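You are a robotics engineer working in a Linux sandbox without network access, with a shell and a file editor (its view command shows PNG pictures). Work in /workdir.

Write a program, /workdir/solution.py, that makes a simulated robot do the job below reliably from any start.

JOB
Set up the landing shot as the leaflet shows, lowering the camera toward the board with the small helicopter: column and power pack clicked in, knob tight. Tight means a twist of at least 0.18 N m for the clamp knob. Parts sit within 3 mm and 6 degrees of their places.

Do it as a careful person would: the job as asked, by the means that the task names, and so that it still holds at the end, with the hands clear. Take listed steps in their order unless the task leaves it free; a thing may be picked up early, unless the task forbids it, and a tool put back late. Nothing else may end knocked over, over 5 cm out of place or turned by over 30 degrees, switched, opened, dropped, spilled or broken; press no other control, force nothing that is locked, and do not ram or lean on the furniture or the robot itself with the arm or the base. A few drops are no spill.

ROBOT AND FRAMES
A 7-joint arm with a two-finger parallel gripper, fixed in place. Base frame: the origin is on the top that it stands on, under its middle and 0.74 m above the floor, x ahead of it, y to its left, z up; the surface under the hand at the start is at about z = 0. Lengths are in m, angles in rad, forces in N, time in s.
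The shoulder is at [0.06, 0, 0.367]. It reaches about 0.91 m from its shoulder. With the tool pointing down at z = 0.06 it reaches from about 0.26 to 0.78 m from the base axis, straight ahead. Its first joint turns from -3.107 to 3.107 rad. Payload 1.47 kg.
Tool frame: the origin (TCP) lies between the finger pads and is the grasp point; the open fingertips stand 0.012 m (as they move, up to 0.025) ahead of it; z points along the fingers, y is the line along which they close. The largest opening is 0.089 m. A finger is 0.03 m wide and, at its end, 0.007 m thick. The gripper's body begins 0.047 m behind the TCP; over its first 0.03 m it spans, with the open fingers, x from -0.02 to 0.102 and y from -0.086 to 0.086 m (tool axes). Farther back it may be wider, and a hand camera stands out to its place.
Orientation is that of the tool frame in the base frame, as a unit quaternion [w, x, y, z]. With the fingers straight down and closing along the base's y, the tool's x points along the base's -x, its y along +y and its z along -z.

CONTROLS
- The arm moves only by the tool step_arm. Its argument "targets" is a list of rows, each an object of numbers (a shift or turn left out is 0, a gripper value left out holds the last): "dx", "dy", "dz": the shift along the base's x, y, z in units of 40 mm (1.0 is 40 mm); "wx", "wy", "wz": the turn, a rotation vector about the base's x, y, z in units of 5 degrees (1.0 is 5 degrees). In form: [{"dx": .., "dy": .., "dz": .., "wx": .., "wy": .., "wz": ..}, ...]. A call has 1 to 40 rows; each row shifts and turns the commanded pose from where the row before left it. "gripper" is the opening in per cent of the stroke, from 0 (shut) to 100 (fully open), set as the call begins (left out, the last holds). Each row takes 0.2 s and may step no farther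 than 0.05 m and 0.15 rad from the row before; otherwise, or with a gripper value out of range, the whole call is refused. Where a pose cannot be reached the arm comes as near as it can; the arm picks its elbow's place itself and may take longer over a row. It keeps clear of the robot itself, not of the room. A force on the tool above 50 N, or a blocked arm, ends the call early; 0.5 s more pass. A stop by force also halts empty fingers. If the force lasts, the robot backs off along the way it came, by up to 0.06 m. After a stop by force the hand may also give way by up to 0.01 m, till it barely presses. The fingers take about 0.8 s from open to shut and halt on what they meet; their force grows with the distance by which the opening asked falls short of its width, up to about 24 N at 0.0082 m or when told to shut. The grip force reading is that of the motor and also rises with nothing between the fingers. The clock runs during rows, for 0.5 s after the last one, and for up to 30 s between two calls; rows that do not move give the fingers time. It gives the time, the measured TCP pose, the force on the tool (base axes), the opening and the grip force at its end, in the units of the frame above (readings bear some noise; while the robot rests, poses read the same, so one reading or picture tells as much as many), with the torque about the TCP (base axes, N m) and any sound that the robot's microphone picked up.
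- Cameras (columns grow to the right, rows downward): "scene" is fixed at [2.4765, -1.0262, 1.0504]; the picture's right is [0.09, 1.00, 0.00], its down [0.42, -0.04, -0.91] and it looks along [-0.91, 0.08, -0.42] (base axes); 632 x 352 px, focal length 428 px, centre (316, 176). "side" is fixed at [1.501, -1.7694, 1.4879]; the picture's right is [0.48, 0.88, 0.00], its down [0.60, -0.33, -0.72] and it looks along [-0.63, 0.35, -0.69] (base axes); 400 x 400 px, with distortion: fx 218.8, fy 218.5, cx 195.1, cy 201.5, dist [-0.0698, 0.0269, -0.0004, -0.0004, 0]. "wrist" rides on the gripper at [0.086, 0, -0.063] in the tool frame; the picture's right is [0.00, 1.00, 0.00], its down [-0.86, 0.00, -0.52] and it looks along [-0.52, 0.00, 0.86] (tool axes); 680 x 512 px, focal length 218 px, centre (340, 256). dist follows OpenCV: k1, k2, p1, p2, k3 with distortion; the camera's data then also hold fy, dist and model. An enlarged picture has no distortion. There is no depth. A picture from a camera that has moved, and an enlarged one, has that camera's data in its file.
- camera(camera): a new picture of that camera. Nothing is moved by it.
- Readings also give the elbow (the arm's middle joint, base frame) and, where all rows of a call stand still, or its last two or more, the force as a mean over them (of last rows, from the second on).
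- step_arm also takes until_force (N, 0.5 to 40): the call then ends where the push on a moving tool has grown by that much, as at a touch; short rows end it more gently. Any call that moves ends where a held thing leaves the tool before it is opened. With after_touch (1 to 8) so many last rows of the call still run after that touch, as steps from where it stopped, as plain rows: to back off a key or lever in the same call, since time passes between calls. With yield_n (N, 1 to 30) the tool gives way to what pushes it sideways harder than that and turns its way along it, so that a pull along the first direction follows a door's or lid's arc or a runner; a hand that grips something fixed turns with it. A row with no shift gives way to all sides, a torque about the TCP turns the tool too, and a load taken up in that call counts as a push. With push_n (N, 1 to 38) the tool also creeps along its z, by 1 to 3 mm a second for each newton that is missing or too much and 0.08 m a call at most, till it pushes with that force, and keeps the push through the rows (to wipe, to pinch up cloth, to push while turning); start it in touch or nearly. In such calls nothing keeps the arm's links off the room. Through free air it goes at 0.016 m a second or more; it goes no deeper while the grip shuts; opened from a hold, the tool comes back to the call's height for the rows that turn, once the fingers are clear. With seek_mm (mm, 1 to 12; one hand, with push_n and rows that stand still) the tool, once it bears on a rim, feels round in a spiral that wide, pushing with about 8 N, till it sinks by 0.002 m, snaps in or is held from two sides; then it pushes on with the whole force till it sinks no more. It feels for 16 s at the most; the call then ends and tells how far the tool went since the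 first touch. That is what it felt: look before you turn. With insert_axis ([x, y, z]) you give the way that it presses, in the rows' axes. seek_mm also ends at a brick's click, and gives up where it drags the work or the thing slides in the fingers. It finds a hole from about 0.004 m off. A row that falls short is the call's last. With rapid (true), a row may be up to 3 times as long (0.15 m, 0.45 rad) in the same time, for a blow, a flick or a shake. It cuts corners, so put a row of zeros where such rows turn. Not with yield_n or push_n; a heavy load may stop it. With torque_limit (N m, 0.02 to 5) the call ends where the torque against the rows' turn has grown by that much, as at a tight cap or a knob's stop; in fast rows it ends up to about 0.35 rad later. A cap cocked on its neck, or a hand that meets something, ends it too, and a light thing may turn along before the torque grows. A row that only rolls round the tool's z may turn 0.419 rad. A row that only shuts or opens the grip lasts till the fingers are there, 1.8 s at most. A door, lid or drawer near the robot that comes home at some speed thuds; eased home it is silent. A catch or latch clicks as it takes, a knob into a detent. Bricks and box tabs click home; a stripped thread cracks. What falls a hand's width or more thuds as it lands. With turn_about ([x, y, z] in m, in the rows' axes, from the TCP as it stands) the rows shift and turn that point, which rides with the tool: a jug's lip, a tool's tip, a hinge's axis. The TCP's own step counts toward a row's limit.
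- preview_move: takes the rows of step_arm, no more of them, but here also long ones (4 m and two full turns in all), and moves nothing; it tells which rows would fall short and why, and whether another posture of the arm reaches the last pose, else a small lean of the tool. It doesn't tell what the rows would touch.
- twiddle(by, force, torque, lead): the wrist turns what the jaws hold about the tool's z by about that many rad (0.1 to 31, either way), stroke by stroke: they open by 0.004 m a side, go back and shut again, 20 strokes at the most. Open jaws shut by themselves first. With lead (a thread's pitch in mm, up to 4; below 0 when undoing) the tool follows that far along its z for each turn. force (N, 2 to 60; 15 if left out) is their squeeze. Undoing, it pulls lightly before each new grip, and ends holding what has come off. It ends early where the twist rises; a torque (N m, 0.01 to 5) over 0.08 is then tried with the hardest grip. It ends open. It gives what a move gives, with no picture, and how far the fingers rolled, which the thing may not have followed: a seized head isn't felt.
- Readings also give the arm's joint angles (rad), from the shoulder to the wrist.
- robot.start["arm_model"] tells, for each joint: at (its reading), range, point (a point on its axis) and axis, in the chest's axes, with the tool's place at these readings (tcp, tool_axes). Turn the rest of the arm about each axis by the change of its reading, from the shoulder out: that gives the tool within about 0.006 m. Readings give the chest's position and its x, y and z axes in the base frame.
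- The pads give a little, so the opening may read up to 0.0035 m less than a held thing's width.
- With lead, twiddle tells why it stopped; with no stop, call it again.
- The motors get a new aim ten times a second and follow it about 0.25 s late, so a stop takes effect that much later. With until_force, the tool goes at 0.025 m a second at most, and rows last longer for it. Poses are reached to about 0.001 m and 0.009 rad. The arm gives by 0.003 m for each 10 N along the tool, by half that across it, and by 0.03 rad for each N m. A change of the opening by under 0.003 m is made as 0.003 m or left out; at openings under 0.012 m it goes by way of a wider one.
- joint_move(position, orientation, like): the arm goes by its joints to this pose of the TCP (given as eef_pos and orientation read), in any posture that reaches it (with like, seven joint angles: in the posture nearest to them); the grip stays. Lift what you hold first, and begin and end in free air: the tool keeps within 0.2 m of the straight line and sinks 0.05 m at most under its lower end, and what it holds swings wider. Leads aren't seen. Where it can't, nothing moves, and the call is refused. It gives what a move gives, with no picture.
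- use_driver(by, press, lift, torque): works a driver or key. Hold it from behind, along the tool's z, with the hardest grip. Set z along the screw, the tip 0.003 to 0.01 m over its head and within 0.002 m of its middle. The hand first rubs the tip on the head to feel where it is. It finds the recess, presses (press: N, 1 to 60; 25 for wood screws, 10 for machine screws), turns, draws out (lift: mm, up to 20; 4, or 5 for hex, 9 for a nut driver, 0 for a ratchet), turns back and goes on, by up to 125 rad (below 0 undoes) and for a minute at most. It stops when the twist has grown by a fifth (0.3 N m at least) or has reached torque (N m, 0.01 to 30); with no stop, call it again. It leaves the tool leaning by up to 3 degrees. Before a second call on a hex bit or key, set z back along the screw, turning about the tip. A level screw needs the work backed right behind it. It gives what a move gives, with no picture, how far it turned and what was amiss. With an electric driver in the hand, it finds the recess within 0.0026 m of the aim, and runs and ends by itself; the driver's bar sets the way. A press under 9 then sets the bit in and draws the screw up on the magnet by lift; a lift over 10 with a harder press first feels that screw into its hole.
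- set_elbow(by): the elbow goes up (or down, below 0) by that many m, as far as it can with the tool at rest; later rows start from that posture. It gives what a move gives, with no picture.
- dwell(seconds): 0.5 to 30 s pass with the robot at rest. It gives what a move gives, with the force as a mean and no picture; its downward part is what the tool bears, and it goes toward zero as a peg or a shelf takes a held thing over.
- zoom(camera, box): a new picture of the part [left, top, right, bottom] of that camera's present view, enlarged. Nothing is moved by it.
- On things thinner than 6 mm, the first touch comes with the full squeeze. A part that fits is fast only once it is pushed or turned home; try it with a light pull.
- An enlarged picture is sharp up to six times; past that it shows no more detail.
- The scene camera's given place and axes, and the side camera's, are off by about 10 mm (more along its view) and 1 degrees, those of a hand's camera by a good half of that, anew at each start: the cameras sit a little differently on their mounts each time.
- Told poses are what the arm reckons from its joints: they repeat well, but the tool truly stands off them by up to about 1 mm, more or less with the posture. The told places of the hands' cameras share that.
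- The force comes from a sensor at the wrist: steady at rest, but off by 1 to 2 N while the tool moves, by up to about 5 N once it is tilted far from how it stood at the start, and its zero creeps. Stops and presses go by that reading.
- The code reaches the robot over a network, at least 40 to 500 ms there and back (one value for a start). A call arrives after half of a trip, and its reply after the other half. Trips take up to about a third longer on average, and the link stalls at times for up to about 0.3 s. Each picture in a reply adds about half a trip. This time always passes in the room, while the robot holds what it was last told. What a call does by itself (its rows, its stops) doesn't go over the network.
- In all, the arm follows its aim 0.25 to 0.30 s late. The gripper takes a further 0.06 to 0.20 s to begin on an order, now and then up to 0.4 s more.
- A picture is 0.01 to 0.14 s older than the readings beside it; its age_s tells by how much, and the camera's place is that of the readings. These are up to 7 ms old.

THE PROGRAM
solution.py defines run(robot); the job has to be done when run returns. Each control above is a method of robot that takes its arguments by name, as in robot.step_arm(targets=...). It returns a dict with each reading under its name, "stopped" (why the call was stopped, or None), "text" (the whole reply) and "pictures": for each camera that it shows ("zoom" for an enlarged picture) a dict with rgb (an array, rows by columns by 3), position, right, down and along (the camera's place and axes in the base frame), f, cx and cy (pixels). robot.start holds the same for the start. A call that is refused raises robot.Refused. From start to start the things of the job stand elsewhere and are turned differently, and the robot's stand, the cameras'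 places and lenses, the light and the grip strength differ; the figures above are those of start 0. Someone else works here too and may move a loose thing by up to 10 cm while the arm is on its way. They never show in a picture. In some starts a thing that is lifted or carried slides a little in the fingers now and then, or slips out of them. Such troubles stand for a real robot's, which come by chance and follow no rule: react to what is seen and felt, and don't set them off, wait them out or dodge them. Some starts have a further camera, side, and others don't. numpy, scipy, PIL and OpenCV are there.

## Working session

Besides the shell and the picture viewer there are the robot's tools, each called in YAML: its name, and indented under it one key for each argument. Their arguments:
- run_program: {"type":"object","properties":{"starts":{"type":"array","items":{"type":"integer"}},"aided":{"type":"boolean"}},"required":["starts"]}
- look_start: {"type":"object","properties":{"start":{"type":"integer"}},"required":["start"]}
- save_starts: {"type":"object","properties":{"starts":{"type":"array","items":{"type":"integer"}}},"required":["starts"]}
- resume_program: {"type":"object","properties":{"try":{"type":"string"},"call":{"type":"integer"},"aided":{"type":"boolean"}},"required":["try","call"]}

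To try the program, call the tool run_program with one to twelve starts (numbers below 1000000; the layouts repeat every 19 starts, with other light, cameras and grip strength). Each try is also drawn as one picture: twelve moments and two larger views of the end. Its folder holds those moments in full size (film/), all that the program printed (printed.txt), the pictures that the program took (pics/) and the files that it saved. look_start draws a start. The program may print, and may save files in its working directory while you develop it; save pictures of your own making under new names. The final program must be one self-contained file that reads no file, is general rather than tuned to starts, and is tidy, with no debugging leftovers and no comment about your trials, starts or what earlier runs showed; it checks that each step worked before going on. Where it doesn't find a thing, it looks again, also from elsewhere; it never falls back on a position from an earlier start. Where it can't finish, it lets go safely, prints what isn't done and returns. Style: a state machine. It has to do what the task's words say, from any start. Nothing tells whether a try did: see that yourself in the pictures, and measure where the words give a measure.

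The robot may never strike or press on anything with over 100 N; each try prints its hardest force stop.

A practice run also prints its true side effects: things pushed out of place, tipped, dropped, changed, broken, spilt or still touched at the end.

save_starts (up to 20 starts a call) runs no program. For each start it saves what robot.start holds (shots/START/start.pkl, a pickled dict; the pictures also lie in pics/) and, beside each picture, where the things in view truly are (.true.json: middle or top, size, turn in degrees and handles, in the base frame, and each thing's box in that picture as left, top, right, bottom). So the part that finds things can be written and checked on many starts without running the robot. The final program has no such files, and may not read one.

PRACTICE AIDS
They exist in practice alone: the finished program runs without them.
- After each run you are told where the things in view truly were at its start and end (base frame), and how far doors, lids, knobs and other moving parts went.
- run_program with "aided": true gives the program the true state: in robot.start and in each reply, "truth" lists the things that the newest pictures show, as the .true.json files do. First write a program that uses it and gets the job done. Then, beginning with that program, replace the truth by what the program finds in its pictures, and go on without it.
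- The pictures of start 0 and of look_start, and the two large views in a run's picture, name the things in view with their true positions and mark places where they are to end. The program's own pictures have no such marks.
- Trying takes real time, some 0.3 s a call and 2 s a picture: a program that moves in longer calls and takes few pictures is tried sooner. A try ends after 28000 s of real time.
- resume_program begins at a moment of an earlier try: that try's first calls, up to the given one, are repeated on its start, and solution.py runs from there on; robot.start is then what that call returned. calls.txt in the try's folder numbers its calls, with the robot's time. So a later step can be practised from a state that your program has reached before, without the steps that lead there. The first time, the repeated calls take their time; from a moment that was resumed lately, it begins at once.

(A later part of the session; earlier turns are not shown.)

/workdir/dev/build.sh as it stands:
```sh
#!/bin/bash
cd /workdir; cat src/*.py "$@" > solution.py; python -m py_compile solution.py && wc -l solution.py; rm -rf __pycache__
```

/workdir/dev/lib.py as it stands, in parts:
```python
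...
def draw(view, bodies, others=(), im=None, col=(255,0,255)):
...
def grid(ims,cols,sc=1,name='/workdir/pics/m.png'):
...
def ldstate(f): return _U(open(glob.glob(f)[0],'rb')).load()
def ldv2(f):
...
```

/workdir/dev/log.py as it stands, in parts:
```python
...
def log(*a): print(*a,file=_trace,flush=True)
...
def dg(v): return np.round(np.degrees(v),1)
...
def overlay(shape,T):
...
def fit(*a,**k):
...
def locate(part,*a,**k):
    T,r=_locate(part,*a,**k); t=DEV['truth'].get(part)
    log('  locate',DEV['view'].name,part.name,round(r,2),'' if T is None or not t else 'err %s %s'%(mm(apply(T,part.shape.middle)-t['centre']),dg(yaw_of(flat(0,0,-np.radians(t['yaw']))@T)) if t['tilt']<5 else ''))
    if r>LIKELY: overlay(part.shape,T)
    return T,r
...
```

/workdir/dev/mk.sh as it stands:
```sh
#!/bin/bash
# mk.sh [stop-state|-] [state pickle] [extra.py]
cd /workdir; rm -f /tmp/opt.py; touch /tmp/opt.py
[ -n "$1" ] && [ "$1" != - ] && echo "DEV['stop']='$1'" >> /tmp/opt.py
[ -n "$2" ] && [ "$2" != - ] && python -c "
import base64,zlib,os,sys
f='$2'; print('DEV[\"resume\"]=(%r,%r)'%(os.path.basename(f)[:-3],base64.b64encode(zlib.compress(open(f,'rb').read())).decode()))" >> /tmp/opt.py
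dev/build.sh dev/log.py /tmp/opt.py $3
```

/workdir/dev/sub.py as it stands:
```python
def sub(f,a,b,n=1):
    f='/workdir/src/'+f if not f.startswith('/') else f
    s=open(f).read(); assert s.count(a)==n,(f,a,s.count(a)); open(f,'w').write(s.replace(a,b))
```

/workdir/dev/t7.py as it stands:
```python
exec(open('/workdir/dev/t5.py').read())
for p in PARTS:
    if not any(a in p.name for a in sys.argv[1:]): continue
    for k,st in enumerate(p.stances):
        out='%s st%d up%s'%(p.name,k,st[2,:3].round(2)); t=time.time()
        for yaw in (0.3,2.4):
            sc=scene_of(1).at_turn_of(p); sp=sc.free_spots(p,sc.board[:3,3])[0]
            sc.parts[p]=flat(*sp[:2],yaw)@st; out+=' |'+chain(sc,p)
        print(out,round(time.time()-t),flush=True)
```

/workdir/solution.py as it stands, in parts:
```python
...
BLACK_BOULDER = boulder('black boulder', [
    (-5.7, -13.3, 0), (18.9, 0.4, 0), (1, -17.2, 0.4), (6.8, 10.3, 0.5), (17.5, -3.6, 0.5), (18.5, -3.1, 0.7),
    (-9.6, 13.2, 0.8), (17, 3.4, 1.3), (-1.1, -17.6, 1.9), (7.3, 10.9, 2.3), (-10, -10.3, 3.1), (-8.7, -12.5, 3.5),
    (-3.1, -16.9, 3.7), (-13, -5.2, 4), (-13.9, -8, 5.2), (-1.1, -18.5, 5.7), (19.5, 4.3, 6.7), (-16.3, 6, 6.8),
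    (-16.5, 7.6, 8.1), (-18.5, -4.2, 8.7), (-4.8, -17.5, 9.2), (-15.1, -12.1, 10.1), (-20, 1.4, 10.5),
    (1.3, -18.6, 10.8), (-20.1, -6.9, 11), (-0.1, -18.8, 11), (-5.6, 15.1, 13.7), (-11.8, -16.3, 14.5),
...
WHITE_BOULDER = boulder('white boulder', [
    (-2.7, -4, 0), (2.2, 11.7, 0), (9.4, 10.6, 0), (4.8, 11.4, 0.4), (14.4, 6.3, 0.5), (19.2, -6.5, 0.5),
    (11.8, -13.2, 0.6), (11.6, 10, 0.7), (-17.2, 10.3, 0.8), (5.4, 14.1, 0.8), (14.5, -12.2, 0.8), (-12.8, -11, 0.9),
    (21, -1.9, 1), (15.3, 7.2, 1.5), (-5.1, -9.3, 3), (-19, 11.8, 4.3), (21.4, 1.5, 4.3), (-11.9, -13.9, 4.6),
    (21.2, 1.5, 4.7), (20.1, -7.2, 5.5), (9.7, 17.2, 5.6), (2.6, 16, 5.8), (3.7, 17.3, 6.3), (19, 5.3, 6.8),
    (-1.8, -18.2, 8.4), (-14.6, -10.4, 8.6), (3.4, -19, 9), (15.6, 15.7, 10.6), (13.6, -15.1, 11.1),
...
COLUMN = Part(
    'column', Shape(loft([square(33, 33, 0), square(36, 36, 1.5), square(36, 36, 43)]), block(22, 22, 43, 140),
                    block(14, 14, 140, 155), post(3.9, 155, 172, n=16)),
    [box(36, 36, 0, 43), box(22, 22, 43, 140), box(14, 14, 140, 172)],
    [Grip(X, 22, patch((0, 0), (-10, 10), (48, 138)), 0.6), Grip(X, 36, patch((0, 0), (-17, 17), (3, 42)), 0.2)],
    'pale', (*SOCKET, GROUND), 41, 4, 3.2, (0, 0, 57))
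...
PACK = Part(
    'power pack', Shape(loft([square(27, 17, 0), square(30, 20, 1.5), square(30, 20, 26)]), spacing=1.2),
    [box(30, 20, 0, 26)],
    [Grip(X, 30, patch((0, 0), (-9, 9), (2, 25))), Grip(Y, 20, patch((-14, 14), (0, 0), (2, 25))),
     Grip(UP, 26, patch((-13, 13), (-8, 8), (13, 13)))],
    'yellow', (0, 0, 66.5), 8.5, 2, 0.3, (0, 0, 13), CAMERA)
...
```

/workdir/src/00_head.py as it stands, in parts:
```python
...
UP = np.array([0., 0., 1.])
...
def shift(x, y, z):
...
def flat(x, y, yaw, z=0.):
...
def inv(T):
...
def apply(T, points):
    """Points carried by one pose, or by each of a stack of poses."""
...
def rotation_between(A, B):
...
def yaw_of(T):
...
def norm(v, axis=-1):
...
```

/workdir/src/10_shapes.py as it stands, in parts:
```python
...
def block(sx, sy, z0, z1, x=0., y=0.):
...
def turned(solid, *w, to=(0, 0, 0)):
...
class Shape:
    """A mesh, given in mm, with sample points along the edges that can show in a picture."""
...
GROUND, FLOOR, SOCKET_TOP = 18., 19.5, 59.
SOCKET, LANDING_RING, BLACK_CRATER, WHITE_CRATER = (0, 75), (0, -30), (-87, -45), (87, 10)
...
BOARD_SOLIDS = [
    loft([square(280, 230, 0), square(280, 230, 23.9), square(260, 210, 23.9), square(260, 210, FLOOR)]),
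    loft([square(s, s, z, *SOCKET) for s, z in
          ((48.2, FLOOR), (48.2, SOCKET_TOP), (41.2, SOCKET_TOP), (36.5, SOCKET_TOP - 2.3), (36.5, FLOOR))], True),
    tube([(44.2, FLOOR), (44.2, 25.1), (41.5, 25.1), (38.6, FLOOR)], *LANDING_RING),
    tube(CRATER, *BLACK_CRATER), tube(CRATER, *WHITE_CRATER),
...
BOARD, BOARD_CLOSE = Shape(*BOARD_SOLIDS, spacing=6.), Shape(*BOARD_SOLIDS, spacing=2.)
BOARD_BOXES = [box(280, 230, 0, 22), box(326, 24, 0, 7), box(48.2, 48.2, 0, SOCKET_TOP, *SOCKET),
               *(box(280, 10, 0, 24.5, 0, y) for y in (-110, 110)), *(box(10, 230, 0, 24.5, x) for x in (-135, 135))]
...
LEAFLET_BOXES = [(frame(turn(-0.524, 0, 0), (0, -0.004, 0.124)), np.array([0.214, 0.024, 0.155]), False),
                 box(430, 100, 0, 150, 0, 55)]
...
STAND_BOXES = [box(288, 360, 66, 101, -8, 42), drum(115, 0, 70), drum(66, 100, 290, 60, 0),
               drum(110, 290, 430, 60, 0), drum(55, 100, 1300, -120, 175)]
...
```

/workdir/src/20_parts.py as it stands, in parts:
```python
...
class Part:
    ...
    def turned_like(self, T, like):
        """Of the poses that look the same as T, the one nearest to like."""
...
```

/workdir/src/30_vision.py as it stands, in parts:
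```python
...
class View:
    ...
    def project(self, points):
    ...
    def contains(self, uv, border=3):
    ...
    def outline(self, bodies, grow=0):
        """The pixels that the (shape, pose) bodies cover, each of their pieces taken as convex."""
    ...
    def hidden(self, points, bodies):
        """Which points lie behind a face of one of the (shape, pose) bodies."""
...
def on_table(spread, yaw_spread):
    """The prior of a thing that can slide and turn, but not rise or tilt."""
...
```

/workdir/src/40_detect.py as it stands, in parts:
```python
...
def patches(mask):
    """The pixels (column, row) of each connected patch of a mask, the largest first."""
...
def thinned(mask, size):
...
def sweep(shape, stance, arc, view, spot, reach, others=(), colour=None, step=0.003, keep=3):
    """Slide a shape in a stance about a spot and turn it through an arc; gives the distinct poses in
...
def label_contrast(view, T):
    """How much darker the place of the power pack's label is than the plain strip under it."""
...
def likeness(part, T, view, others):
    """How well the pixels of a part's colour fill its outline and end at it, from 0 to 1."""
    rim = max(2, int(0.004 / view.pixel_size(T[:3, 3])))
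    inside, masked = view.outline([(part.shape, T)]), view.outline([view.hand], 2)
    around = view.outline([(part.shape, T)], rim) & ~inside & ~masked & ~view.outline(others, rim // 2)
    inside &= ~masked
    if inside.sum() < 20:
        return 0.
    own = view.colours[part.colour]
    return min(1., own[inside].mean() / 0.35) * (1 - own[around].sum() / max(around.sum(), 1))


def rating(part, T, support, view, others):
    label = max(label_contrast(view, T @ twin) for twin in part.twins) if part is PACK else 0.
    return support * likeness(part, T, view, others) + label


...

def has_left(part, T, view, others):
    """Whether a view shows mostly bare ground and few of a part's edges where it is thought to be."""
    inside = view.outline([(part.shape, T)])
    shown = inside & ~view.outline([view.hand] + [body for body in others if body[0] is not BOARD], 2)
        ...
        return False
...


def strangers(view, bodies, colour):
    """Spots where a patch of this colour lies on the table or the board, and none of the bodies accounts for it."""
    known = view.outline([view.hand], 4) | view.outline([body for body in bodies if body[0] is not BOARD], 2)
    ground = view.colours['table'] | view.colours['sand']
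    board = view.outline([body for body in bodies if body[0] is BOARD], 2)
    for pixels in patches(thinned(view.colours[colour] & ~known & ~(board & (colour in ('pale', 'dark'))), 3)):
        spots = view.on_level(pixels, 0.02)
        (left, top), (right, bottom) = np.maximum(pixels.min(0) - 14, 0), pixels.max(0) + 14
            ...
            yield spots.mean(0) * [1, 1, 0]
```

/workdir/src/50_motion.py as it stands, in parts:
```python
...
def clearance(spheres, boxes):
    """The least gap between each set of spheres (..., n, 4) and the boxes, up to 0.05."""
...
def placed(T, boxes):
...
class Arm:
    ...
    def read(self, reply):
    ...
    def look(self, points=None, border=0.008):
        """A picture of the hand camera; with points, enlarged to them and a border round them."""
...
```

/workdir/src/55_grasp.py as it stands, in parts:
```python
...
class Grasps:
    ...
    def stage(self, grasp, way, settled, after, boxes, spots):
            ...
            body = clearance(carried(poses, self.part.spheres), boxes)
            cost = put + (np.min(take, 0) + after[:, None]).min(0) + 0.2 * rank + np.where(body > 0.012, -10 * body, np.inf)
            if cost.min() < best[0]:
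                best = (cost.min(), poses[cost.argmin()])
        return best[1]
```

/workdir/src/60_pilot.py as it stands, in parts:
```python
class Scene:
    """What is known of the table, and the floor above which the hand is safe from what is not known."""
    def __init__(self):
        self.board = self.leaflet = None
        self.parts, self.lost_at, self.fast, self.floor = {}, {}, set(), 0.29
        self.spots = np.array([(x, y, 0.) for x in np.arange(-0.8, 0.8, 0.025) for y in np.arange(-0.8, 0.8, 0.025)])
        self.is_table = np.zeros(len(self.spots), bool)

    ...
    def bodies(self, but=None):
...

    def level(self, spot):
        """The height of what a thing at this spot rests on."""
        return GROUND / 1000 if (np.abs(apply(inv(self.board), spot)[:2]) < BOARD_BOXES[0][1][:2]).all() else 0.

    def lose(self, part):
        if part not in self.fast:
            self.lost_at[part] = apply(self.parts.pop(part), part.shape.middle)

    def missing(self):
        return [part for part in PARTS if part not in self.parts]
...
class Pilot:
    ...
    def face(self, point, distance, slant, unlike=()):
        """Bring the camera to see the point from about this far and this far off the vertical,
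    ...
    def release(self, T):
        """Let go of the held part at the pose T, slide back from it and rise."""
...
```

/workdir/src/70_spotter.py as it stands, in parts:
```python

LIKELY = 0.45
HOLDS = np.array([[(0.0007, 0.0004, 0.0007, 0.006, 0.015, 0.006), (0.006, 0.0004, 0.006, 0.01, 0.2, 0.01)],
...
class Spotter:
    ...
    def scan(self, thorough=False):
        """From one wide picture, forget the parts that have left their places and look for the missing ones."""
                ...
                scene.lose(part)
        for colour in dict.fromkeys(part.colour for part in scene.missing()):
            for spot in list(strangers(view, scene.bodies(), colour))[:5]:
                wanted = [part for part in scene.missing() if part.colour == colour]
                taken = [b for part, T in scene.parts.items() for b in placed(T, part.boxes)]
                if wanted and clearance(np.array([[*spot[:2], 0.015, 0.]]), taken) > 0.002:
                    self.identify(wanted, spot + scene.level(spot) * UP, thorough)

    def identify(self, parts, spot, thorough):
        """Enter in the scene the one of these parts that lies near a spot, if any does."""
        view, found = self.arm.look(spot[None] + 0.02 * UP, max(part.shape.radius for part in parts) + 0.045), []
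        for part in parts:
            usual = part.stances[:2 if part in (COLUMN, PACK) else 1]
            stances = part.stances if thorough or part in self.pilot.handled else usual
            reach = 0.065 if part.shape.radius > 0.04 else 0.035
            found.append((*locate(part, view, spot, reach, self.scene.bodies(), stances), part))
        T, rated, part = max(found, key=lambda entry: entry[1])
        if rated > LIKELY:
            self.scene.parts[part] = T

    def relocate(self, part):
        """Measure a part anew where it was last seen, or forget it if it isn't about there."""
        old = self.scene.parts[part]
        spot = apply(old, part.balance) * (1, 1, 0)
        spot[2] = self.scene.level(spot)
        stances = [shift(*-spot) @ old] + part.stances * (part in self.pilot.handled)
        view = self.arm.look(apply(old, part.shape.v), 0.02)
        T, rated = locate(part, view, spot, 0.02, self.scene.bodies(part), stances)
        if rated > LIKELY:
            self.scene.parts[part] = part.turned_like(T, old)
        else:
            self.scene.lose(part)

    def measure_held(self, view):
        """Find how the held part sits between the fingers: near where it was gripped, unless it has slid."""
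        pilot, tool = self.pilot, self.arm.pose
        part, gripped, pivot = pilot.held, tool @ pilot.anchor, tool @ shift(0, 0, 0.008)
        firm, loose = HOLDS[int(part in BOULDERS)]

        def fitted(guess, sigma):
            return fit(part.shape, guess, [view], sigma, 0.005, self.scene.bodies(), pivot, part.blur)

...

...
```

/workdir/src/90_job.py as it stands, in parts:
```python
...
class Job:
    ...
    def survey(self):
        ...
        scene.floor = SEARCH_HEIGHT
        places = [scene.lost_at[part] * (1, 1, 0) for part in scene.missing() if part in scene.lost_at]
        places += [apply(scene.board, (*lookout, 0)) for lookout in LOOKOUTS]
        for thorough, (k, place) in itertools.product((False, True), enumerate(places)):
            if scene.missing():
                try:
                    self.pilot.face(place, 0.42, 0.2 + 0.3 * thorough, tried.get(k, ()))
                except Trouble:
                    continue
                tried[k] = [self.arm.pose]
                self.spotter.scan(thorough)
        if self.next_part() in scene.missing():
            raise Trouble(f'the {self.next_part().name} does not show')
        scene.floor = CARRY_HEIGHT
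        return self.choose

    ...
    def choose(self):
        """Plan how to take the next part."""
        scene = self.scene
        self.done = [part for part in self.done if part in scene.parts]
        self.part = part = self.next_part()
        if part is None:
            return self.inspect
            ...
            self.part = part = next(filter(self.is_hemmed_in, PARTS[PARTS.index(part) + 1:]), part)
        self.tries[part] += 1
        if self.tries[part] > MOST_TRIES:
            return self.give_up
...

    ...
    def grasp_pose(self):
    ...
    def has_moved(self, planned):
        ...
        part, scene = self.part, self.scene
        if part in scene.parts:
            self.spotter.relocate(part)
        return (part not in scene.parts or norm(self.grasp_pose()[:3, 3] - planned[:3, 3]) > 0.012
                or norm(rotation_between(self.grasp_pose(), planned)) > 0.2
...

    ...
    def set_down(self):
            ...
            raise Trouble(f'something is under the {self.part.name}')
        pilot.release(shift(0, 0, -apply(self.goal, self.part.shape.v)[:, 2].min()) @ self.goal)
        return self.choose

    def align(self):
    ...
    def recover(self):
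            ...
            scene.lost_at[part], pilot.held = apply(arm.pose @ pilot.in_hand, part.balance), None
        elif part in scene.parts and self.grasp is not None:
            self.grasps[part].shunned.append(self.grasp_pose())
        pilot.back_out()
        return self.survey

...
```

```bash
cd /workdir && sed -n 228,262p runs/028_start4/trace.txt | cut -c1-200; ls runs/028_start4 | grep -i column | head -60 | tr '\n' ' '
```

```text
   #180 step_arm 1 [0 0 0] {'gripper': 49.55} -> [227.6 345.8 322.8] F [-0.6  0.1 -0.5] T [-30. -70.  40.] w 44.1 
   #181 swing [237.1 283.2 111.4] [0.08, 0.66, 0.65, 2.13, 0.1, 1.2, -2.56] off 0.0
  locate v069_approach_column column 0.72 err [0.4 0.  0.1] 
== pick_column t 289.9 call 183 cpu 57
   #184 step_arm 3 [  1.5   1.1 -45.1]  -> [238.4 284.6  66.3] F [-1.6  0.2 -0.3] T [ -30. -130.   70.] w 44.1 
  locate v070_pick_column column 0.74 err [ 0.2 -0.1  0.4] 
   #187 step_arm 1 [-0.1 -0.2  0.3]  -> [238.4 284.5  66.5] F [-1.7  0.2 -0.2] T [ -30. -140.   70.] w 44.1 
   #188 step_arm 11 [-41.3  -5.  -35.9] {'until_force': 5} -> [196.8 278.5  30.8] F [-1.7  0.3 -0.4] T [ -40. -120.   60.] w 44.1 
   #189 step_arm 1 [0 0 0] {'gripper': 0.0} -> [196.7 278.5  30.7] F [-1.5  0.4 -0.2] T [-40. -70.  50.] w 22.0 
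   #190 step_arm 8 [ 0.   0.  86.7]  -> [196.1 278.6 116.7] F [-1.4  0.3 -3. ] T [ -20. -180.   60.] w 22.0 
== carry_column t 303.1 call 190 cpu 58
  held v071_carry_column sup 0.89 0.89 2 change [ 0.2 -0.5 -0.2] [ 0.1 -0.2  0.1] err [0.8 0.7 0.5] 
   #192 swing [197.2 277.9 276.6] [-0.16, 0.11, 0.92, 2.22, 0.41, 1.56, -2.62] off 0.03
   #193 swing [381.9 243.6 216.1] [0.24, 0.14, 0.6, 2.23, -0.48, 1.1, -1.87] off 0.02
   #194 swing [455.4 369.4 247.9] [0.68, 0.17, 0.22, 2.24, -1.34, 0.63, -1.14] off 0.02
   #195 swing [455.1 369.  168.6] [0.71, 0.36, 0.19, 2.21, -1.6, 0.64, -0.86] off 0.02
== align_column t 310.4 call 195 cpu 58
  held v072_align_column sup 0.74 0.83 13 change [ 2.6  0.3 -1.8] [ 0.2 -1.1  0. ] err [-1.3  0.3  0.6] -90.2
  seat v072_align_column sup 0.77 change [-0.9  0.3 -0.4] 0.1
   #197 step_arm 3 [ -1.9   0.3 -20.3]  -> [453.9 369.6 147.2] F [ 1.  -0.2 -2.9] T [ 10. 170.  30.] w 22.0 
  held v073_align_column sup 0.83 0.83 2 change [-0.1 -0.1  0.1] [ 0.1  0.1 -0. ] err [-1.4  0.8 -0.2] -90.2
  seat v073_align_column sup 0.78 change [-0.6  0.3 -0.7] 0.1
   #199 step_arm 1 [ 0.3  0.1 -0.2]  -> [453.9 369.5 147.5] F [ 1.  -0.2 -2.6] T [ 20. 190.  30.] w 22.0 
== seat_column t 313.8 call 199 cpu 59
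   #200 step_arm 27 [  0.   0. -53.] {'until_force': 5} -> [454.  369.6 100.8] F [ 0.8 -0.2 -2.4] T [  0. 160.  20.] w 22.0 stopped in row 26: touch
  left 1.2
== release_column t 319.7 call 200 cpu 59
   #201 step_arm 1 [0 0 0] {'gripper': 51.239} -> [454.  369.6 100.8] F [ 0.9 -0.3 -0.3] T [ 40. 120.  40.] w 45.5 
   #202 step_arm 7 [-38.3  -0.   39.5]  -> [415.6 369.8 139.7] F [ 1.1 -0.2  0.1] T [ 30. 130.  20.] w 45.5 
== press_column t 323.4 call 202 cpu 59
   #203 swing [166.7 317.7 169.2] [0.32, 0.03, 0.93, 2.5, -0.04, 0.87, -1.28] off 0.12
   #204 swing [470.6 369.6 268.4] [0.71, 0.33, 0.03, 1.79, -0.01, 1.03, -0.83] off 0.03
   #205 step_arm 1 [0 0 0] {'gripper': 0.0} -> [470.2 369.8 268.6] F [-0.4  0.1  0. ] T [-10. -40.  10.] w 0.0 
   #206 step_arm 3 [  0.   0. -43.]  -> [469.4 370.  226.2] F [-0.1 -0.2  0. ] T [ 30. -20.  30.] w 0.0 
   #207 step_arm 9 [  0.    0.  -16.1] {'until_force': 4} -> [470.4 370.3 215.3] F [-0.5  0.   0.7] T [-20. -50.  10.] w 0.0 stopped in row 9: touch
s145_approach_column.pk s150_pick_column.pk s157_recover_column.pk s159_survey_column.pk s163_approach_column.pk s163_choose_column.pk s167_pick_column.pk s174_recover_column.pk s175_survey_column.pk s179_approach_column.pk s179_choose_column.pk s183_pick_column.pk s190_carry_column.pk s195_align_column.pk s199_seat_column.pk s200_release_column.pk s202_press_column.pk s213_check_column.pk s218_choose_column.pk v056_approach_column.pkl v057_approach_column.jpg v057_approach_column.pkl v058_pick_column.jpg v058_pick_column.pkl v059_survey_column.pkl v060_survey_column.pkl v061_survey_column.jpg v061_survey_column.pkl v062_approach_column.pkl v063_approach_column.jpg v063_approach_column.pkl v064_pick_column.jpg v064_pick_column.pkl v065_survey_column.pkl v066_survey_column.pkl v067_survey_column.jpg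 v067_survey_column.pkl v068_approach_column.pkl v069_approach_column.jpg v069_approach_column.pkl v070_pick_column.jpg v070_pick_column.pkl v071_carry_column.jpg v071_carry_column.pkl v072_align_column.jpg v072_align_column.pkl v073_align_column.jpg v073_align_column.pkl v074_check_column.jpg v074_check_column.pkl v075_check_column.jpg v075_check_column.pkl 
```

```bash
cd /workdir && grep -E "locate" runs/028_start9/trace.txt | cut -c1-130 | head -20; for r in runs/02[3-8]*; do grep -E "locate.*survey_ " $r/trace.txt | awk -v r=$r '{n=NF; for(i=1;i<=NF;i++) if($i ~ /^[01]\.[0-9]+$/){print r, $2,$3,$4,$i; break}}' | awk '$NF>0.4 && $NF<0.62'; done
```

```text
  locate v009_survey_ black boulder 0.2 err [-283.6 -165.     0.1] 135.8
  locate v009_survey_ helicopter 0.2 err [-413.3 -156.7   -0.2] -121.3
  locate v009_survey_ camera 0.84 err [ 0.2 -0.  -0.5] -0.4
  locate v010_survey_ black boulder 0.34 err [152.5 -38.2   0.1] 145.5
  locate v010_survey_ helicopter 0.67 err [ 0.7 -0.2 -0.4] -0.1
  locate v011_survey_ black boulder 0.31 err [-274.9 -414.1    0.1] -83.2
  locate v012_survey_ black boulder 0.48 err [155.4 -36.    0.1] 148.2
  locate v013_survey_ white boulder 0.17 err [-155.9 -544.1    0.4] 41.1
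  locate v013_survey_ column 0.23 err [-101.7 -487.2   71. ] 
  locate v013_survey_ lamp 0.74 err [ 0.3 -0.3  0.1] 24.5
  locate v014_survey_ white boulder 0.36 err [-44.2 -48.3   0.4] 41.3
  locate v014_survey_ column 0.76 err [ 0.1 -0.4  0.1] 
  locate v015_survey_ white boulder 0.31 err [-564.  -655.1    0.4] -145.1
  locate v016_survey_ white boulder 0.79 err [-0.5 -1.4  0.4] 0.5
  locate v017_survey_ bracket 0.49 err [ 3.2  4.  -0. ] -0.4
  locate v018_survey_ knob 0.89 err [-0.1 -1.   0. ] -111.0
  locate v019_survey_ power pack 1.07 err [ 0.3 -0.2  0.5] 
runs/026_start3 v011_survey_ black boulder 0.61
runs/026_start5 v016_survey_ column 0.43 0.43
runs/026_start8 v012_survey_ black boulder 0.59
runs/028_start9 v012_survey_ black boulder 0.48
runs/028_start9 v017_survey_ bracket 0.49 0.49grep: runs/027_start4/trace.txt: No such file or directory
```

```bash
cd /workdir && cat > /tmp/a.py <<'E'
exec(open('dev/lib.py').read())
res=collections.defaultdict(list)
for r in sorted(glob.glob('runs/02[6-8]*')):
    for f in sorted(glob.glob(r+'/s*_carry_*.pk')):
        pass
    ss=sorted(glob.glob(r+'/s*_pick_*.pk'))
    vs=sorted(glob.glob(r+'/v*_pick_*.pkl'))
    if not ss: continue
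    for v in vs:
        view=ldv2(v); name=os.path.basename(v)[:-4].split('_')[-1]
        best=None
        for s in ss:
            if not s.endswith(name+'.pk'): continue
            st=ldstate(s); d=norm(st['arm']['pose'][:3,3]-view.tool[:3,3])
            if best is None or d<best[0]: best=(d,st)
        st=best[1]; sc=Scene(); vars(sc).update(st['scene']); p=st['job']['part']; T=sc.parts[p]
        pts=apply(T,p.spheres[:,:3]); a=view.contains(view.project(pts)); b=~view.hidden(pts,[view.hand,*sc.bodies(p)])
        res[p.name].append((a&b).mean())
for k,v in res.items(): print(k,np.sort(v).round(2))
E
python /tmp/a.py
```

```text
black boulder [1. 1. 1. 1. 1. 1. 1. 1. 1. 1. 1.]
white boulder [1. 1. 1. 1. 1. 1. 1. 1. 1.]
helicopter [0.98 0.99 1.   1.   1.   1.   1.   1.   1.  ]
column [1. 1. 1. 1. 1. 1. 1. 1. 1. 1. 1. 1. 1. 1. 1.]
bracket [0.72 0.99 1.   1.   1.   1.   1.   1.   1.  ]
knob [1. 1. 1. 1. 1. 1. 1.]
lamp [1. 1. 1. 1. 1. 1. 1.]
camera [1. 1. 1. 1. 1. 1. 1.]
power pack [0.78 1.   1.   1.   1.   1.   1.   1.   1.  ]
```

```bash
cd /workdir && cat > /tmp/e.py <<'E'
exec(open('dev/sub.py').read())
sub('40_detect.py','''    """How well the pixels of a part's colour fill its outline and end at it, from 0 to 1."""
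''','''    """How well a part is in sight, and the pixels of its colour fill its outline and end at it, from 0 to 1."""
    points = apply(T, part.spheres[:, :3])
    in_sight = view.contains(view.project(points)) & ~view.hidden(points, [view.hand, *others])
''')
sub('40_detect.py','''    return min(1., own[inside].mean() / 0.35) * (1 - own[around].sum() / max(around.sum(), 1))
''','''    return (min(1., in_sight.mean() / 0.7) * min(1., own[inside].mean() / 0.35)
            * (1 - own[around].sum() / max(around.sum(), 1)))
''')
E
python /tmp/e.py; cat > /tmp/a.py <<'E'
exec(open('dev/lib.py').read())
def test(run,names,part,state):
    views=[ldv2('runs/%s/%s*.pkl'%(run,n)) for n in names]
    print([(v.truth[part]['centre'],v.truth[part]['yaw'],v.truth[part]['tilt']) for v in views])
    st=ldstate(sorted(glob.glob('runs/%s/s*%s*.pk'%(run,state)))[0]); sc=Scene(); vars(sc).update(st['scene']); others=sc.bodies(part)
    spot=np.array(views[0].truth[part]['centre'])*(1,1,0)+(.004,-.003,0); t=time.time(); res=[]
    for k,stance in enumerate(part.rests):
        for j,view in enumerate(views[:2]):
            for n,g in enumerate(sweep(part.shape,stance,2*np.pi,view,spot,0.015,others,part.colour,keep=2)):
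                T,s=fit(part.shape,g,views,np.array([.005]*3+[.2]*3),0.006,others,blur=part.blur)
                res.append((s,k,j,n,T))
    res.sort(key=lambda r:-r[0]); print('t',time.time()-t)
    for s,k,j,n,T in res[:10]: print(round(s,2),k,j,n,np.degrees([np.arccos(T[2,2]),norm(rotation_between(T,res[0][4]))]).round(),(1000*(apply(T,part.shape.middle)-views[0].truth[part]['centre'])).round(1),'low',round(1000*apply(T,part.shape.v)[:,2].min(),1))
    T=res[0][4]; return [draw(v,[(part.shape,T)]) for v in views]
ims=test('028_start10',['v038','v040','v041'],WHITE_BOULDER,'recover')
ims+=test('028_start10',['v045','v047','v050'],WHITE_BOULDER,'recover')
ims+=test('028_start11',['v032','v034','v036'],BLACK_BOULDER,'recover')
ims+=test('028_start12',['v025','v029'],BLACK_BOULDER,'recover')
grid([cv2.resize(i,(400,301)) for i in ims],3)
E
python /tmp/a.py
```

```text
[([0.589, 0.007, 0.016], 150.0, 109), ([0.589, 0.007, 0.016], 150.0, 109), ([0.589, 0.007, 0.016], 150.0, 109)]
t 8.830343961715698
0.54 19 0 0 [109.   0.] [-2.1 -0.7  1.5] low 0.6
0.54 1 0 0 [109.   0.] [-2.1 -0.7  1.5] low 0.6
0.54 1 1 0 [109.   0.] [-2.1 -0.7  1.5] low 0.6
0.49 19 1 0 [110.   3.] [-1.7 -0.6  1.6] low 1.0
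0.41 2 0 0 [114. 177.] [-3.3  4.4  3.8] low 3.0
0.4 2 1 0 [114. 177.] [-3.4  4.4  3.8] low 3.0
0.39 1 0 1 [113.   7.] [-2.6 -0.6  1.3] low 0.4
0.38 5 1 0 [ 88. 170.] [ 0.9  3.4 -0. ] low -1.2
0.37 8 1 1 [132. 170.] [-4.6  1.3 -5.8] low -3.8
0.35 11 0 1 [92. 32.] [-2.4  0.4 -3.3] low -9.8
[([0.459, -0.173, 0.014], 114.0, 102), ([0.459, -0.173, 0.014], 114.0, 102), ([0.459, -0.173, 0.014], 114.0, 102)]
t 8.575372695922852
0.49 7 1 1 [104.   0.] [ 0.9 -0.3  1.9] low -0.5
0.48 7 0 1 [104.   0.] [ 0.9 -0.3  1.9] low -0.4
0.44 10 1 1 [91. 14.] [ 3.2 -0.1  2.9] low -1.4
0.44 7 1 0 [99.  6.] [ 1.4 -0.4  2.1] low -1.2
0.42 7 0 0 [105.   3.] [ 0.5 -0.4  1.7] low -0.4
0.38 1 0 0 [103.  87.] [ 0.3 -0.8 -1.3] low -5.6
0.38 1 1 0 [103.  87.] [ 0.3 -0.8 -1.2] low -5.5
0.37 6 0 0 [ 67. 152.] [ 2.3 -2.7 11.2] low 2.3
0.36 5 1 1 [ 82. 133.] [0.8 0.  2.4] low -2.5
0.35 5 1 0 [ 87. 177.] [-0.2 -2.5  2.6] low -4.4
[([0.62, -0.356, 0.017], 171.0, 39), ([0.62, -0.356, 0.017], 171.0, 39), ([0.62, -0.356, 0.017], 171.0, 39)]
t 10.581745862960815
0.75 23 0 0 [39.  0.] [-0.2  0.6  0.4] low 0.5
0.75 14 0 0 [39.  0.] [-0.2  0.6  0.4] low 0.5
0.75 23 1 1 [39.  0.] [-0.2  0.6  0.5] low 0.5
0.75 14 1 0 [39.  0.] [-0.2  0.6  0.4] low 0.5
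0.5 15 1 1 [125. 150.] [-3.8  1.3 -4.6] low -6.9
0.49 11 1 0 [ 37. 180.] [-2.2  1.5  2.3] low -2.5
0.49 0 1 1 [19. 26.] [-2.5  2.9 -5.7] low -6.1
0.49 1 1 1 [152. 114.] [-5.3  6.5 -8.6] low -4.6
0.47 15 0 0 [158. 133.] [-4.1  4.  -3.6] low -3.5
0.46 18 0 0 [118. 145.] [-6.8  1.5  1.5] low -1.9
[([0.673, 0.081, 0.017], -168.0, 39), ([0.673, 0.081, 0.017], -168.0, 39)]
t 8.93880009651184
0.59 14 1 0 [37.  0.] [ 0.6  0.7 -0.2] low -0.1
0.58 14 0 0 [38.  4.] [-0.2  0.7  0.7] low 0.7
0.56 16 0 0 [104. 179.] [-2.  -2.3 -3.1] low -5.2
0.55 16 1 1 [104. 179.] [-2.  -2.3 -3.1] low -5.1
0.46 9 1 1 [100. 176.] [-3.2 -2.1 -3.1] low -3.9
0.44 26 1 0 [116. 171.] [-2.1 -2.1  0.1] low -5.8
0.44 13 1 0 [ 65. 150.] [-5.9 -2.4  3.2] low 0.0
0.44 23 1 0 [ 67. 133.] [-3.4 -0.1 -6.7] low -9.6
0.43 19 0 0 [ 49. 116.] [-3.5  1.2  2.4] low -1.2
0.43 19 1 1 [ 50. 114.] [-3.7  1.2  3.7] low 0.3
```

View /workdir/pics/m.png

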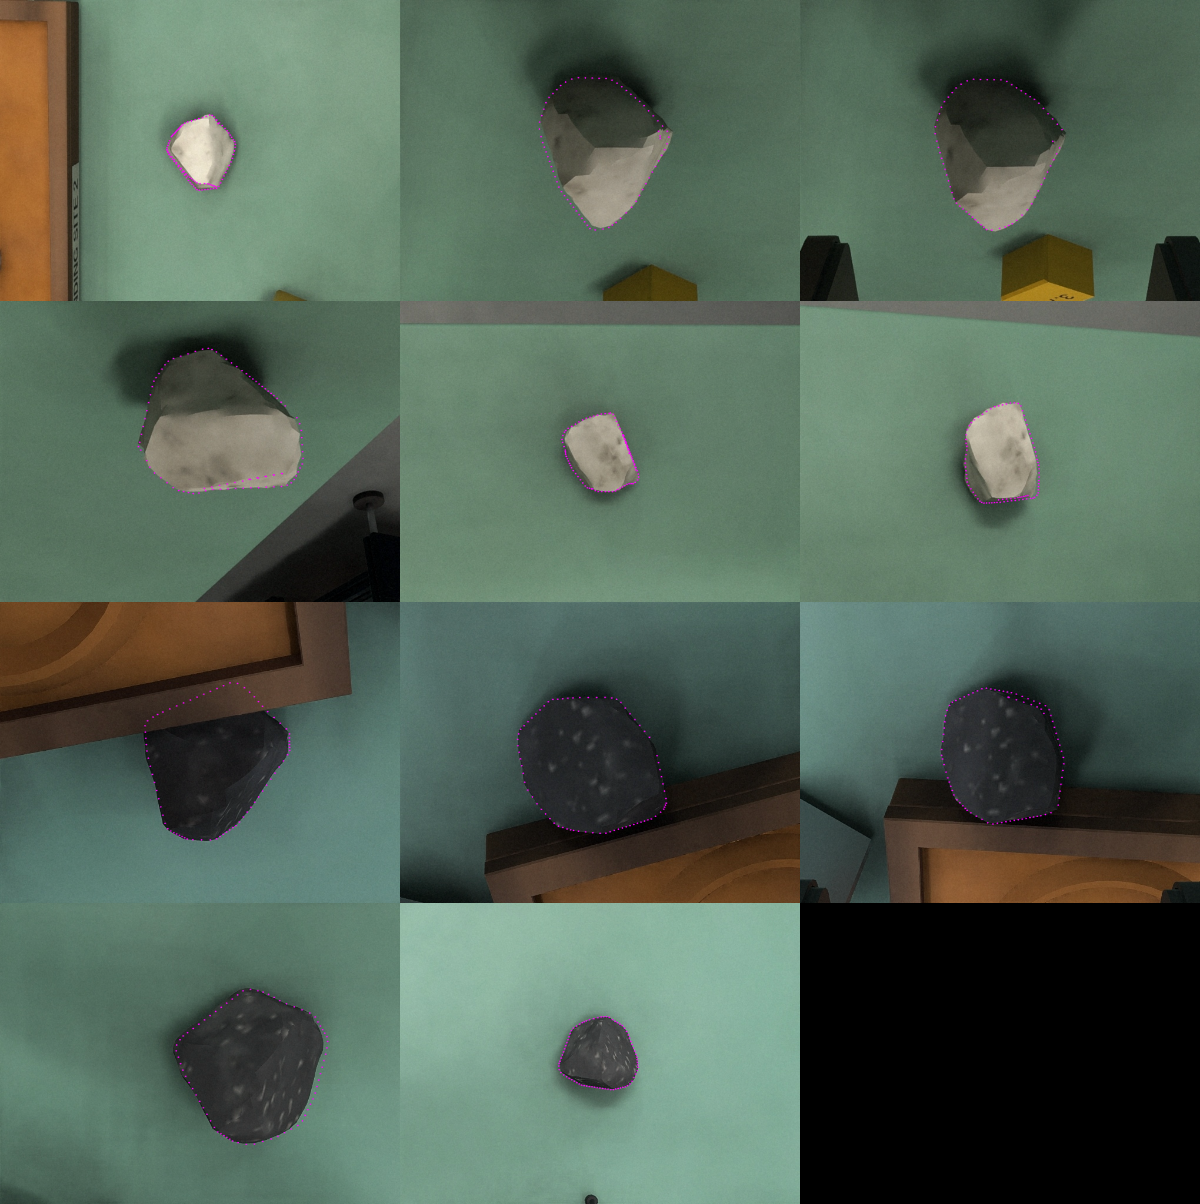

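```bash
cd /workdir && cat > /tmp/e.py <<'E'
exec(open('dev/sub.py').read())
s=open('src/40_detect.py').read()
a=s.index('def rating('); b=s.index('def has_left(')
s=s[:a]+'''def rating(part, T, support, views, others):
    """How well a pose of a part with this share of its edges found agrees with the views, from 0 to about 1."""
    return np.mean([support * likeness(part, T, view, others)
                    + (max(label_contrast(view, T @ twin) for twin in part.twins) if part is PACK else 0)
                    for view in views])


def locate(part, views, spot, reach, others, stances):
    """The likeliest pose of a part that rests near a spot in one of these stances (the first rather than another),
    and its rating. Given several views, the part may also lean or lie higher."""
    best = (None, 0.)
    for (k, stance), view in itertools.product(enumerate(stances), views[:2]):
        level = abs(stance[2, 2]) > 0.999
        resting = on_table(0.005, 0.2) + (0 if level else np.array([0, 0, 0.0005, 0.01, 0.01, 0]))
        priors = [(resting, 0.04 * (k == 0)), (np.repeat([0.005, 0.2], 3), -0.04)][:len(views)]
        arc = 2 * np.pi / (part.folds if level else 1)
        guesses = sweep(part.shape, stance, arc, view, spot, reach, others, part.colour, keep=4 // len(priors))
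        for guess, (sigma, bonus) in itertools.product(guesses, priors):
            T, support = fit(part.shape, guess, views, sigma, 0.005, others, blur=part.blur)
            sunk = max(0, spot[2] - 0.0015 - apply(T, part.shape.v)[:, 2].min())
            rated = rating(part, T, support, views, others) + bonus - 20 * sunk
            if rated > best[1]:
                best = (T, rated)
    return best


'''+s[b:]
open('src/40_detect.py','w').write(s)
sub('40_detect.py','''    known = view.outline([view.hand], 4) | view.outline([body for body in bodies if body[0] is not BOARD], 2)
    ground = view.colours['table'] | view.colours['sand']
    board = view.outline([body for body in bodies if body[0] is BOARD], 2)
    for pixels in patches(thinned(view.colours[colour] & ~known & ~(board & (colour in ('pale', 'dark'))), 3)):
''','''    bodies = [(BOARD_TRIM if shape is BOARD else shape, T) for shape, T in bodies
              if shape is not BOARD or colour in ('pale', 'dark')]
    known = view.outline([view.hand], 4) | view.outline(bodies, 2)
    ground = view.colours['table'] | view.colours['sand']
    for pixels in patches(thinned(view.colours[colour] & ~known, 3)):
''')
sub('10_shapes.py','''BOARD_BOXES = [''','''BOARD_TRIM = Shape(
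    *(block(280, 12, 0, 24, 0, y) for y in (-110, 110)), *(block(12, 230, 0, 24, x) for x in (-135, 135)),
    *(turned(block(8, 17, FLOOR, 25, 41.5), 0, 0, k * np.pi / 8, to=(*LANDING_RING, 0)) for k in range(16)),
    block(50, 50, FLOOR, SOCKET_TOP, *SOCKET), *BOARD_SOLIDS[-2:], spacing=100.)
BOARD_BOXES = [''')
s=open('src/70_spotter.py').read()
a=s.index('        for colour in dict.fromkeys'); b=s.index('    def measure_held(')
s=s[:a]+'''        for colour in dict.fromkeys(part.colour for part in scene.missing()):
            for spot in list(strangers(view, scene.bodies(), colour))[:5]:
                wanted = [part for part in scene.missing() if part.colour == colour]
                if wanted and not scene.is_taken(spot + 0.015 * UP):
                    self.identify(wanted, scene.ground_under(spot), thorough)

    def identify(self, parts, spot, thorough):
        """Enter in the scene the one of these parts that lies near a spot, if any does."""
        scene, found = self.scene, []
        view = self.arm.look(spot[None] + 0.02 * UP, max(part.shape.radius for part in parts) + 0.045)
        for part in parts:
            any_way = thorough or part in self.pilot.handled
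            stances = part.rests if any_way else part.stances[:2 if part in (COLUMN, PACK) else 1]
            T, rated = locate(part, [view], spot, 0.065 if part.shape.radius > 0.04 else 0.035, scene.bodies(), stances)
            if rated > (POSSIBLE if any_way else LIKELY) and not scene.is_taken(apply(T, part.balance)):
                found.append((rated, part, T, any_way))
        if found:
            _, part, scene.parts[part], any_way = max(found, key=lambda entry: entry[0])
            if any_way:
                scene.unsure.add(part)

    def relocate(self, part, views, stances=()):
        """Measure a part anew where it was last seen, or forget it if it isn't about there."""
        scene, old = self.scene, self.scene.parts[part]
        spot = scene.ground_under(apply(old, part.balance))
        T, rated = locate(part, views, spot, 0.02, scene.bodies(part), [shift(*-spot) @ old, *stances])
        if rated > LIKELY or rated > POSSIBLE and (len(views) > 1 or norm(T[:3, 3] - old[:3, 3]) < 0.005):
            scene.parts[part] = part.turned_like(T, old)
        else:
            scene.lose(part)

    def examine(self, part):
        """Measure a part that may lie any way round, from three sides."""
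        middle, views = apply(self.scene.parts[part], part.shape.middle), []
        self.scene.unsure.discard(part)
        for _ in range(3):
            self.pilot.face(middle, 0.2, 0.55, [view.tool for view in views])
            views.append(self.arm.look(middle[None], part.shape.radius + 0.03))
        self.relocate(part, views, part.rests)

'''+s[b:]
s=s.replace('LIKELY = 0.45','LIKELY, POSSIBLE = 0.45, 0.33')
open('src/70_spotter.py','w').write(s)
sub('60_pilot.py','''        self.parts, self.lost_at, self.fast, self.floor = {}, {}, set(), 0.29
''','''        self.parts, self.lost_at, self.fast, self.unsure, self.floor = {}, {}, set(), set(), 0.29
''')
sub('60_pilot.py','''    def level(self, spot):
        """The height of what a thing at this spot rests on."""
        return GROUND / 1000 if (np.abs(apply(inv(self.board), spot)[:2]) < BOARD_BOXES[0][1][:2]).all() else 0.
''','''    def ground_under(self, point):
        """The spot on the board or the table under a point."""
        on_board = (np.abs(apply(inv(self.board), point)[:2]) < BOARD_BOXES[0][1][:2]).all()
        return np.array([*point[:2], GROUND / 1000 * on_board])

    def is_taken(self, point):
        """Whether a point lies within a known part, the robot's stand or the leaflet."""
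        boxes = STAND_BOXES + [b for part, T in self.parts.items() for b in placed(T, part.boxes)]
        boxes += [] if self.leaflet is None else placed(self.leaflet, LEAFLET_BOXES[:1])
        return clearance(np.array([[*point, 0.]]), boxes) < 0.002
''')
sub('90_job.py','''        if part in scene.parts:
            self.spotter.relocate(part)
''','''        if part in scene.parts:
            self.spotter.relocate(part, [self.arm.look(apply(scene.parts[part], part.shape.v), 0.02)])
''')
sub('90_job.py','''        return (part not in scene.parts or norm(''','''        return (part not in scene.parts or part in scene.unsure or norm(''')
E
python /tmp/e.py; grep -n "level(" src/*.py | grep -v on_level
```

```text
(no output)
```

```bash
cd /workdir && cat > /tmp/e.py <<'E'
exec(open('dev/sub.py').read())
sub('70_spotter.py','''            _, part, scene.parts[part], any_way = max(found, key=lambda entry: entry[0])
            if any_way:
''','''            _, part, T, any_way = max(found, key=lambda entry: entry[0])
            scene.parts[part] = T
            if any_way:
''')
sub('70_spotter.py','''    def examine(self, part):
        """Measure a part that may lie any way round, from three sides."""
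        middle, views = apply(self.scene.parts[part], part.shape.middle), []
        self.scene.unsure.discard(part)
        for _ in range(3):
            self.pilot.face(middle, 0.2, 0.55, [view.tool for view in views])
            views.append(self.arm.look(middle[None], part.shape.radius + 0.03))
        self.relocate(part, views, part.rests)
''','''    def examine(self):
        """Measure the parts that may lie any way round, from three sides."""
        while self.scene.unsure:
            part, views = self.scene.unsure.pop(), []
            middle = apply(self.scene.parts[part], part.shape.middle)
            for _ in range(3):
                self.pilot.face(middle, 0.2, 0.55, [view.tool for view in views])
                views.append(self.arm.look(middle[None], part.shape.radius + 0.03))
            self.relocate(part, views, part.rests)
''')
sub('60_pilot.py','''            self.lost_at[part] = apply(self.parts.pop(part), part.shape.middle)
''','''            self.lost_at[part] = apply(self.parts.pop(part), part.shape.middle)
            self.unsure.discard(part)
''')
sub('90_job.py','''        for thorough, (k, place) in itertools.product((False, True), enumerate(places)):
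            if scene.missing():
                try:
                    self.pilot.face(place, 0.42, 0.2 + 0.3 * thorough, tried.get(k, ()))
                except Trouble:
                    continue
                tried[k] = [self.arm.pose]
                self.spotter.scan(thorough)
''','''        for thorough, (k, place) in itertools.product((False, True), enumerate(places)):
            if scene.missing():
                try:
                    self.pilot.face(place, 0.42, 0.2 + 0.3 * thorough, tried.get(k, ()))
                except Trouble:
                    continue
                tried[k] = [self.arm.pose]
                self.spotter.scan(thorough)
                if k < len(lost) and lost[k] in scene.missing():
                    self.spotter.identify([lost[k]], scene.ground_under(place), thorough)
                self.spotter.examine()
''')
sub('90_job.py','''        places = [scene.lost_at[part] * (1, 1, 0) for part in scene.missing() if part in scene.lost_at]
''','''        lost = [part for part in scene.missing() if part in scene.lost_at]
        places = [scene.lost_at[part] * (1, 1, 0) for part in lost]
''')
sub('90_job.py','''        scene = self.scene
        self.done = [part for part in self.done if part in scene.parts]
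''','''        scene = self.scene
        self.spotter.examine()
        self.done = [part for part in self.done if part in scene.parts]
''')
sub('90_job.py','''        pilot.release(shift(0, 0, -apply(self.goal, self.part.shape.v)[:, 2].min()) @ self.goal)
''','''        pilot.release(shift(0, 0, -apply(self.goal, self.part.shape.v)[:, 2].min()) @ self.goal)
        self.scene.unsure.add(self.part)
''')
sub('90_job.py','''        elif part in scene.parts and self.grasp is not None:
            self.grasps[part].shunned.append(self.grasp_pose())
''','''        elif part in scene.parts and part not in scene.fast and part not in self.done:
            scene.unsure.add(part)
            if self.grasp is not None:
                self.grasps[part].shunned.append(self.grasp_pose())
''')
sub('90_job.py','''        self.tries[part] += 1
''','''        self.tries[part], self.grasp = self.tries[part] + 1, None
''')
s=open('dev/log.py').read()
s=s.replace("if r>LIKELY: overlay(part.shape,T)","if r>POSSIBLE: overlay(part.shape,T)")
s=s.replace("dg(yaw_of(flat(0,0,-np.radians(t['yaw']))@T)) if t['tilt']<5 else ''))\n    if r>","dg(yaw_of(flat(0,0,-np.radians(t['yaw']))@T)) if t['tilt']<5 else 'tilt %d/%d'%(dg(np.arccos(np.clip(T[2,2],-1,1))),t['tilt'])))\n    if r>")
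open('dev/log.py','w').write(s)
E
python /tmp/e.py; grep -n "tilt %d" dev/log.py | head -2 | cut -c1-80; (python dev/t7.py heli col bra kno lam cam pow > /tmp/t7a.txt &  python dev/t7.py boulder > /tmp/t7b.txt; wait); cat /tmp/t7a.txt /tmp/t7b.txt
```

```text
52:    log('  locate',DEV['view'].name,part.name,round(r,2),'' if T is None or n
helicopter st0 up[0. 0. 1.] | 0>0 | 0>0 1
helicopter st1 up[ 0.    0.98 -0.19] | 11>90 | 11>90 1
helicopter st2 up[-0.  0. -1.] | FAIL | FAIL 1
helicopter st3 up[-0.81  0.    0.58] | 9>45 | 24>30 1
column st0 up[0. 0. 1.] | 45>45 | 45>45 2
column st1 up[-1.    0.   -0.07] | 49>45 | 34>60 1
column st2 up[-0.  0. -1.] | 75>11* 49>45 | 75>11* 49>45 5
bracket st0 up[0. 0. 1.] | 0>0 | 0>0 3
bracket st1 up[-0.  0. -1.] | 30>60* 45>45 | 30>60* 45>45 9
bracket st2 up[-0.99 -0.11  0.  ] | 24>60* 45>45 | 24>60* 45>45 9
bracket st3 up[ 0.99 -0.11  0.  ] | 24>60* 45>45 | 24>60* 45>45 9
bracket st4 up[-0. -1.  0.] | 45>45 | 45>45 4
knob st0 up[0. 0. 1.] | 0>0 | 0>0 24
knob st1 up[-0.  0. -1.] | 30>37* 23>6* 30>37* 23>0 | 30>37* 23>6* 30>37* 23>0 94
knob st2 up[-0.77  0.63  0.  ] | 16>52* 23>0 | 30>37* 23>0 47
lamp st0 up[0. 0. 1.] | 0>0 | 0>0 8
lamp st1 up[-0.  0. -1.] | 30>53* 37>60 | 30>53* 37>60 12
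lamp st2 up[0.09 0.96 0.28] | 16>60 | 44>30 5
camera st0 up[0. 0. 1.] | 0>0 | 0>0 2
camera st1 up[-0.  0. -1.] | 30>60* 30>60 | 30>60* 30>60 5
camera st2 up[-1.  0.  0.] | 30>60 | 30>60 2
camera st3 up[0. 1. 0.] | 45>45 | 45>45 2
power pack st0 up[0. 0. 1.] | 0>0 | 0>0 3
power pack st1 up[0. 1. 0.] | 0>90 | 0>90 3
power pack st2 up[-0.  0. -1.] | 30>60* 0>90 | 30>60* 0>90 7
power pack st3 up[1. 0. 0.] | 0>90 | 0>90 3
black boulder st0 up[0. 0. 1.] | 0>0 | 0>0 9
black boulder st1 up[ 0.27  0.25 -0.93] | 38>51* 54>15 | 38>28* 32>60* 0>0 33
black boulder st2 up[-0.63  0.77  0.13] | 23>60* 0>0 | 23>60* 0>0 30
black boulder st3 up[-0.15 -0.95  0.27] | 29>45 | 14>60 5
black boulder st4 up[ 0.63 -0.78 -0.01] | 15>52* 23>0 | 15>52* 23>0 30
black boulder st5 up[0.52 0.78 0.36] | 25>45 | 28>45 6
black boulder st6 up[-0.98  0.18 -0.  ] | 15>52* 23>0 | 30>60* 0>0 30
black boulder st7 up[0.15 0.99 0.03] | 28>60* 0>0 | 58>30* 0>0 30
white boulder st0 up[0. 0. 1.] | 0>0 | 0>0 7
white boulder st1 up[-0.94 -0.08 -0.32] | 34>31* 57>0 | 20>46* 57>0 18
white boulder st2 up[-0.04 -0.95 -0.31] | 18>55* 57>0 | 26>42* 57>0 17
white boulder st3 up[ 0.43  0.79 -0.45] | 21>54* 51>0 | 21>54* 51>0 17
white boulder st4 up[ 0.14 -0.84  0.53] | 14>38* 57>0 | 14>38* 57>0 16
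white boulder st5 up[0.97 0.24 0.03] | 12>57* 23>0 | 42>28* 23>0 18
white boulder st6 up[-0.61 -0.57  0.55] | 42>15 | 18>45 3
white boulder st7 up[-0.36  0.78 -0.51] | 31>46* 51>0 | 31>46* 26>30 15
white boulder st8 up[ 0.57  0.54 -0.62] | 13>55* 47>30* 0>0 | 13>55* 47>30* 0>0 28
white boulder st9 up[0.08 0.77 0.63] | 26>30 | 51>0 3
```

```bash
cd /workdir && cat > /tmp/e.py <<'E'
exec(open('dev/sub.py').read())
sub('90_job.py','''        self.tries[part], self.grasp = self.tries[part] + 1, None
''','''        self.tries[part] += 1
''')
sub('90_job.py','''        scene = self.scene
        self.spotter.examine()
''','''        scene, self.grasp = self.scene, None
        self.spotter.examine()
''')
sub('40_detect.py','''        priors = [(resting, 0.04 * (k == 0)), (np''','''        priors = [(resting, 0.04 * (k == 0 or stance[2, 2] > 0.999)), (np''')
sub('40_detect.py','''    """The likeliest pose of a part that rests near a spot in one of these stances (the first rather than another),
    and its rating. Given several views, the part may also lean or lie higher."""''','''    """The likeliest pose of a part that rests near a spot in one of these stances, rather in the first or upright,
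    and its rating. Given several views, the part may also lean or lie higher."""''')
sub('55_grasp.py','''            cost = put + (np.min(take, 0) + after[:, None]).min(0) + 0.2 * rank + np.where(body > 0.012, -10 * body, np.inf)
''','''            cost = put + (np.min(take, 0) + after[:, None]).min(0) + 0.2 * rank
            cost += np.where(body > 0.012, -10 * body, np.inf)
''')
E
python /tmp/e.py; dev/mk.sh; awk 'length>120{print FILENAME": "FNR}' src/*.py
```

```text
2010 solution.py
src/90_job.py: 139
```

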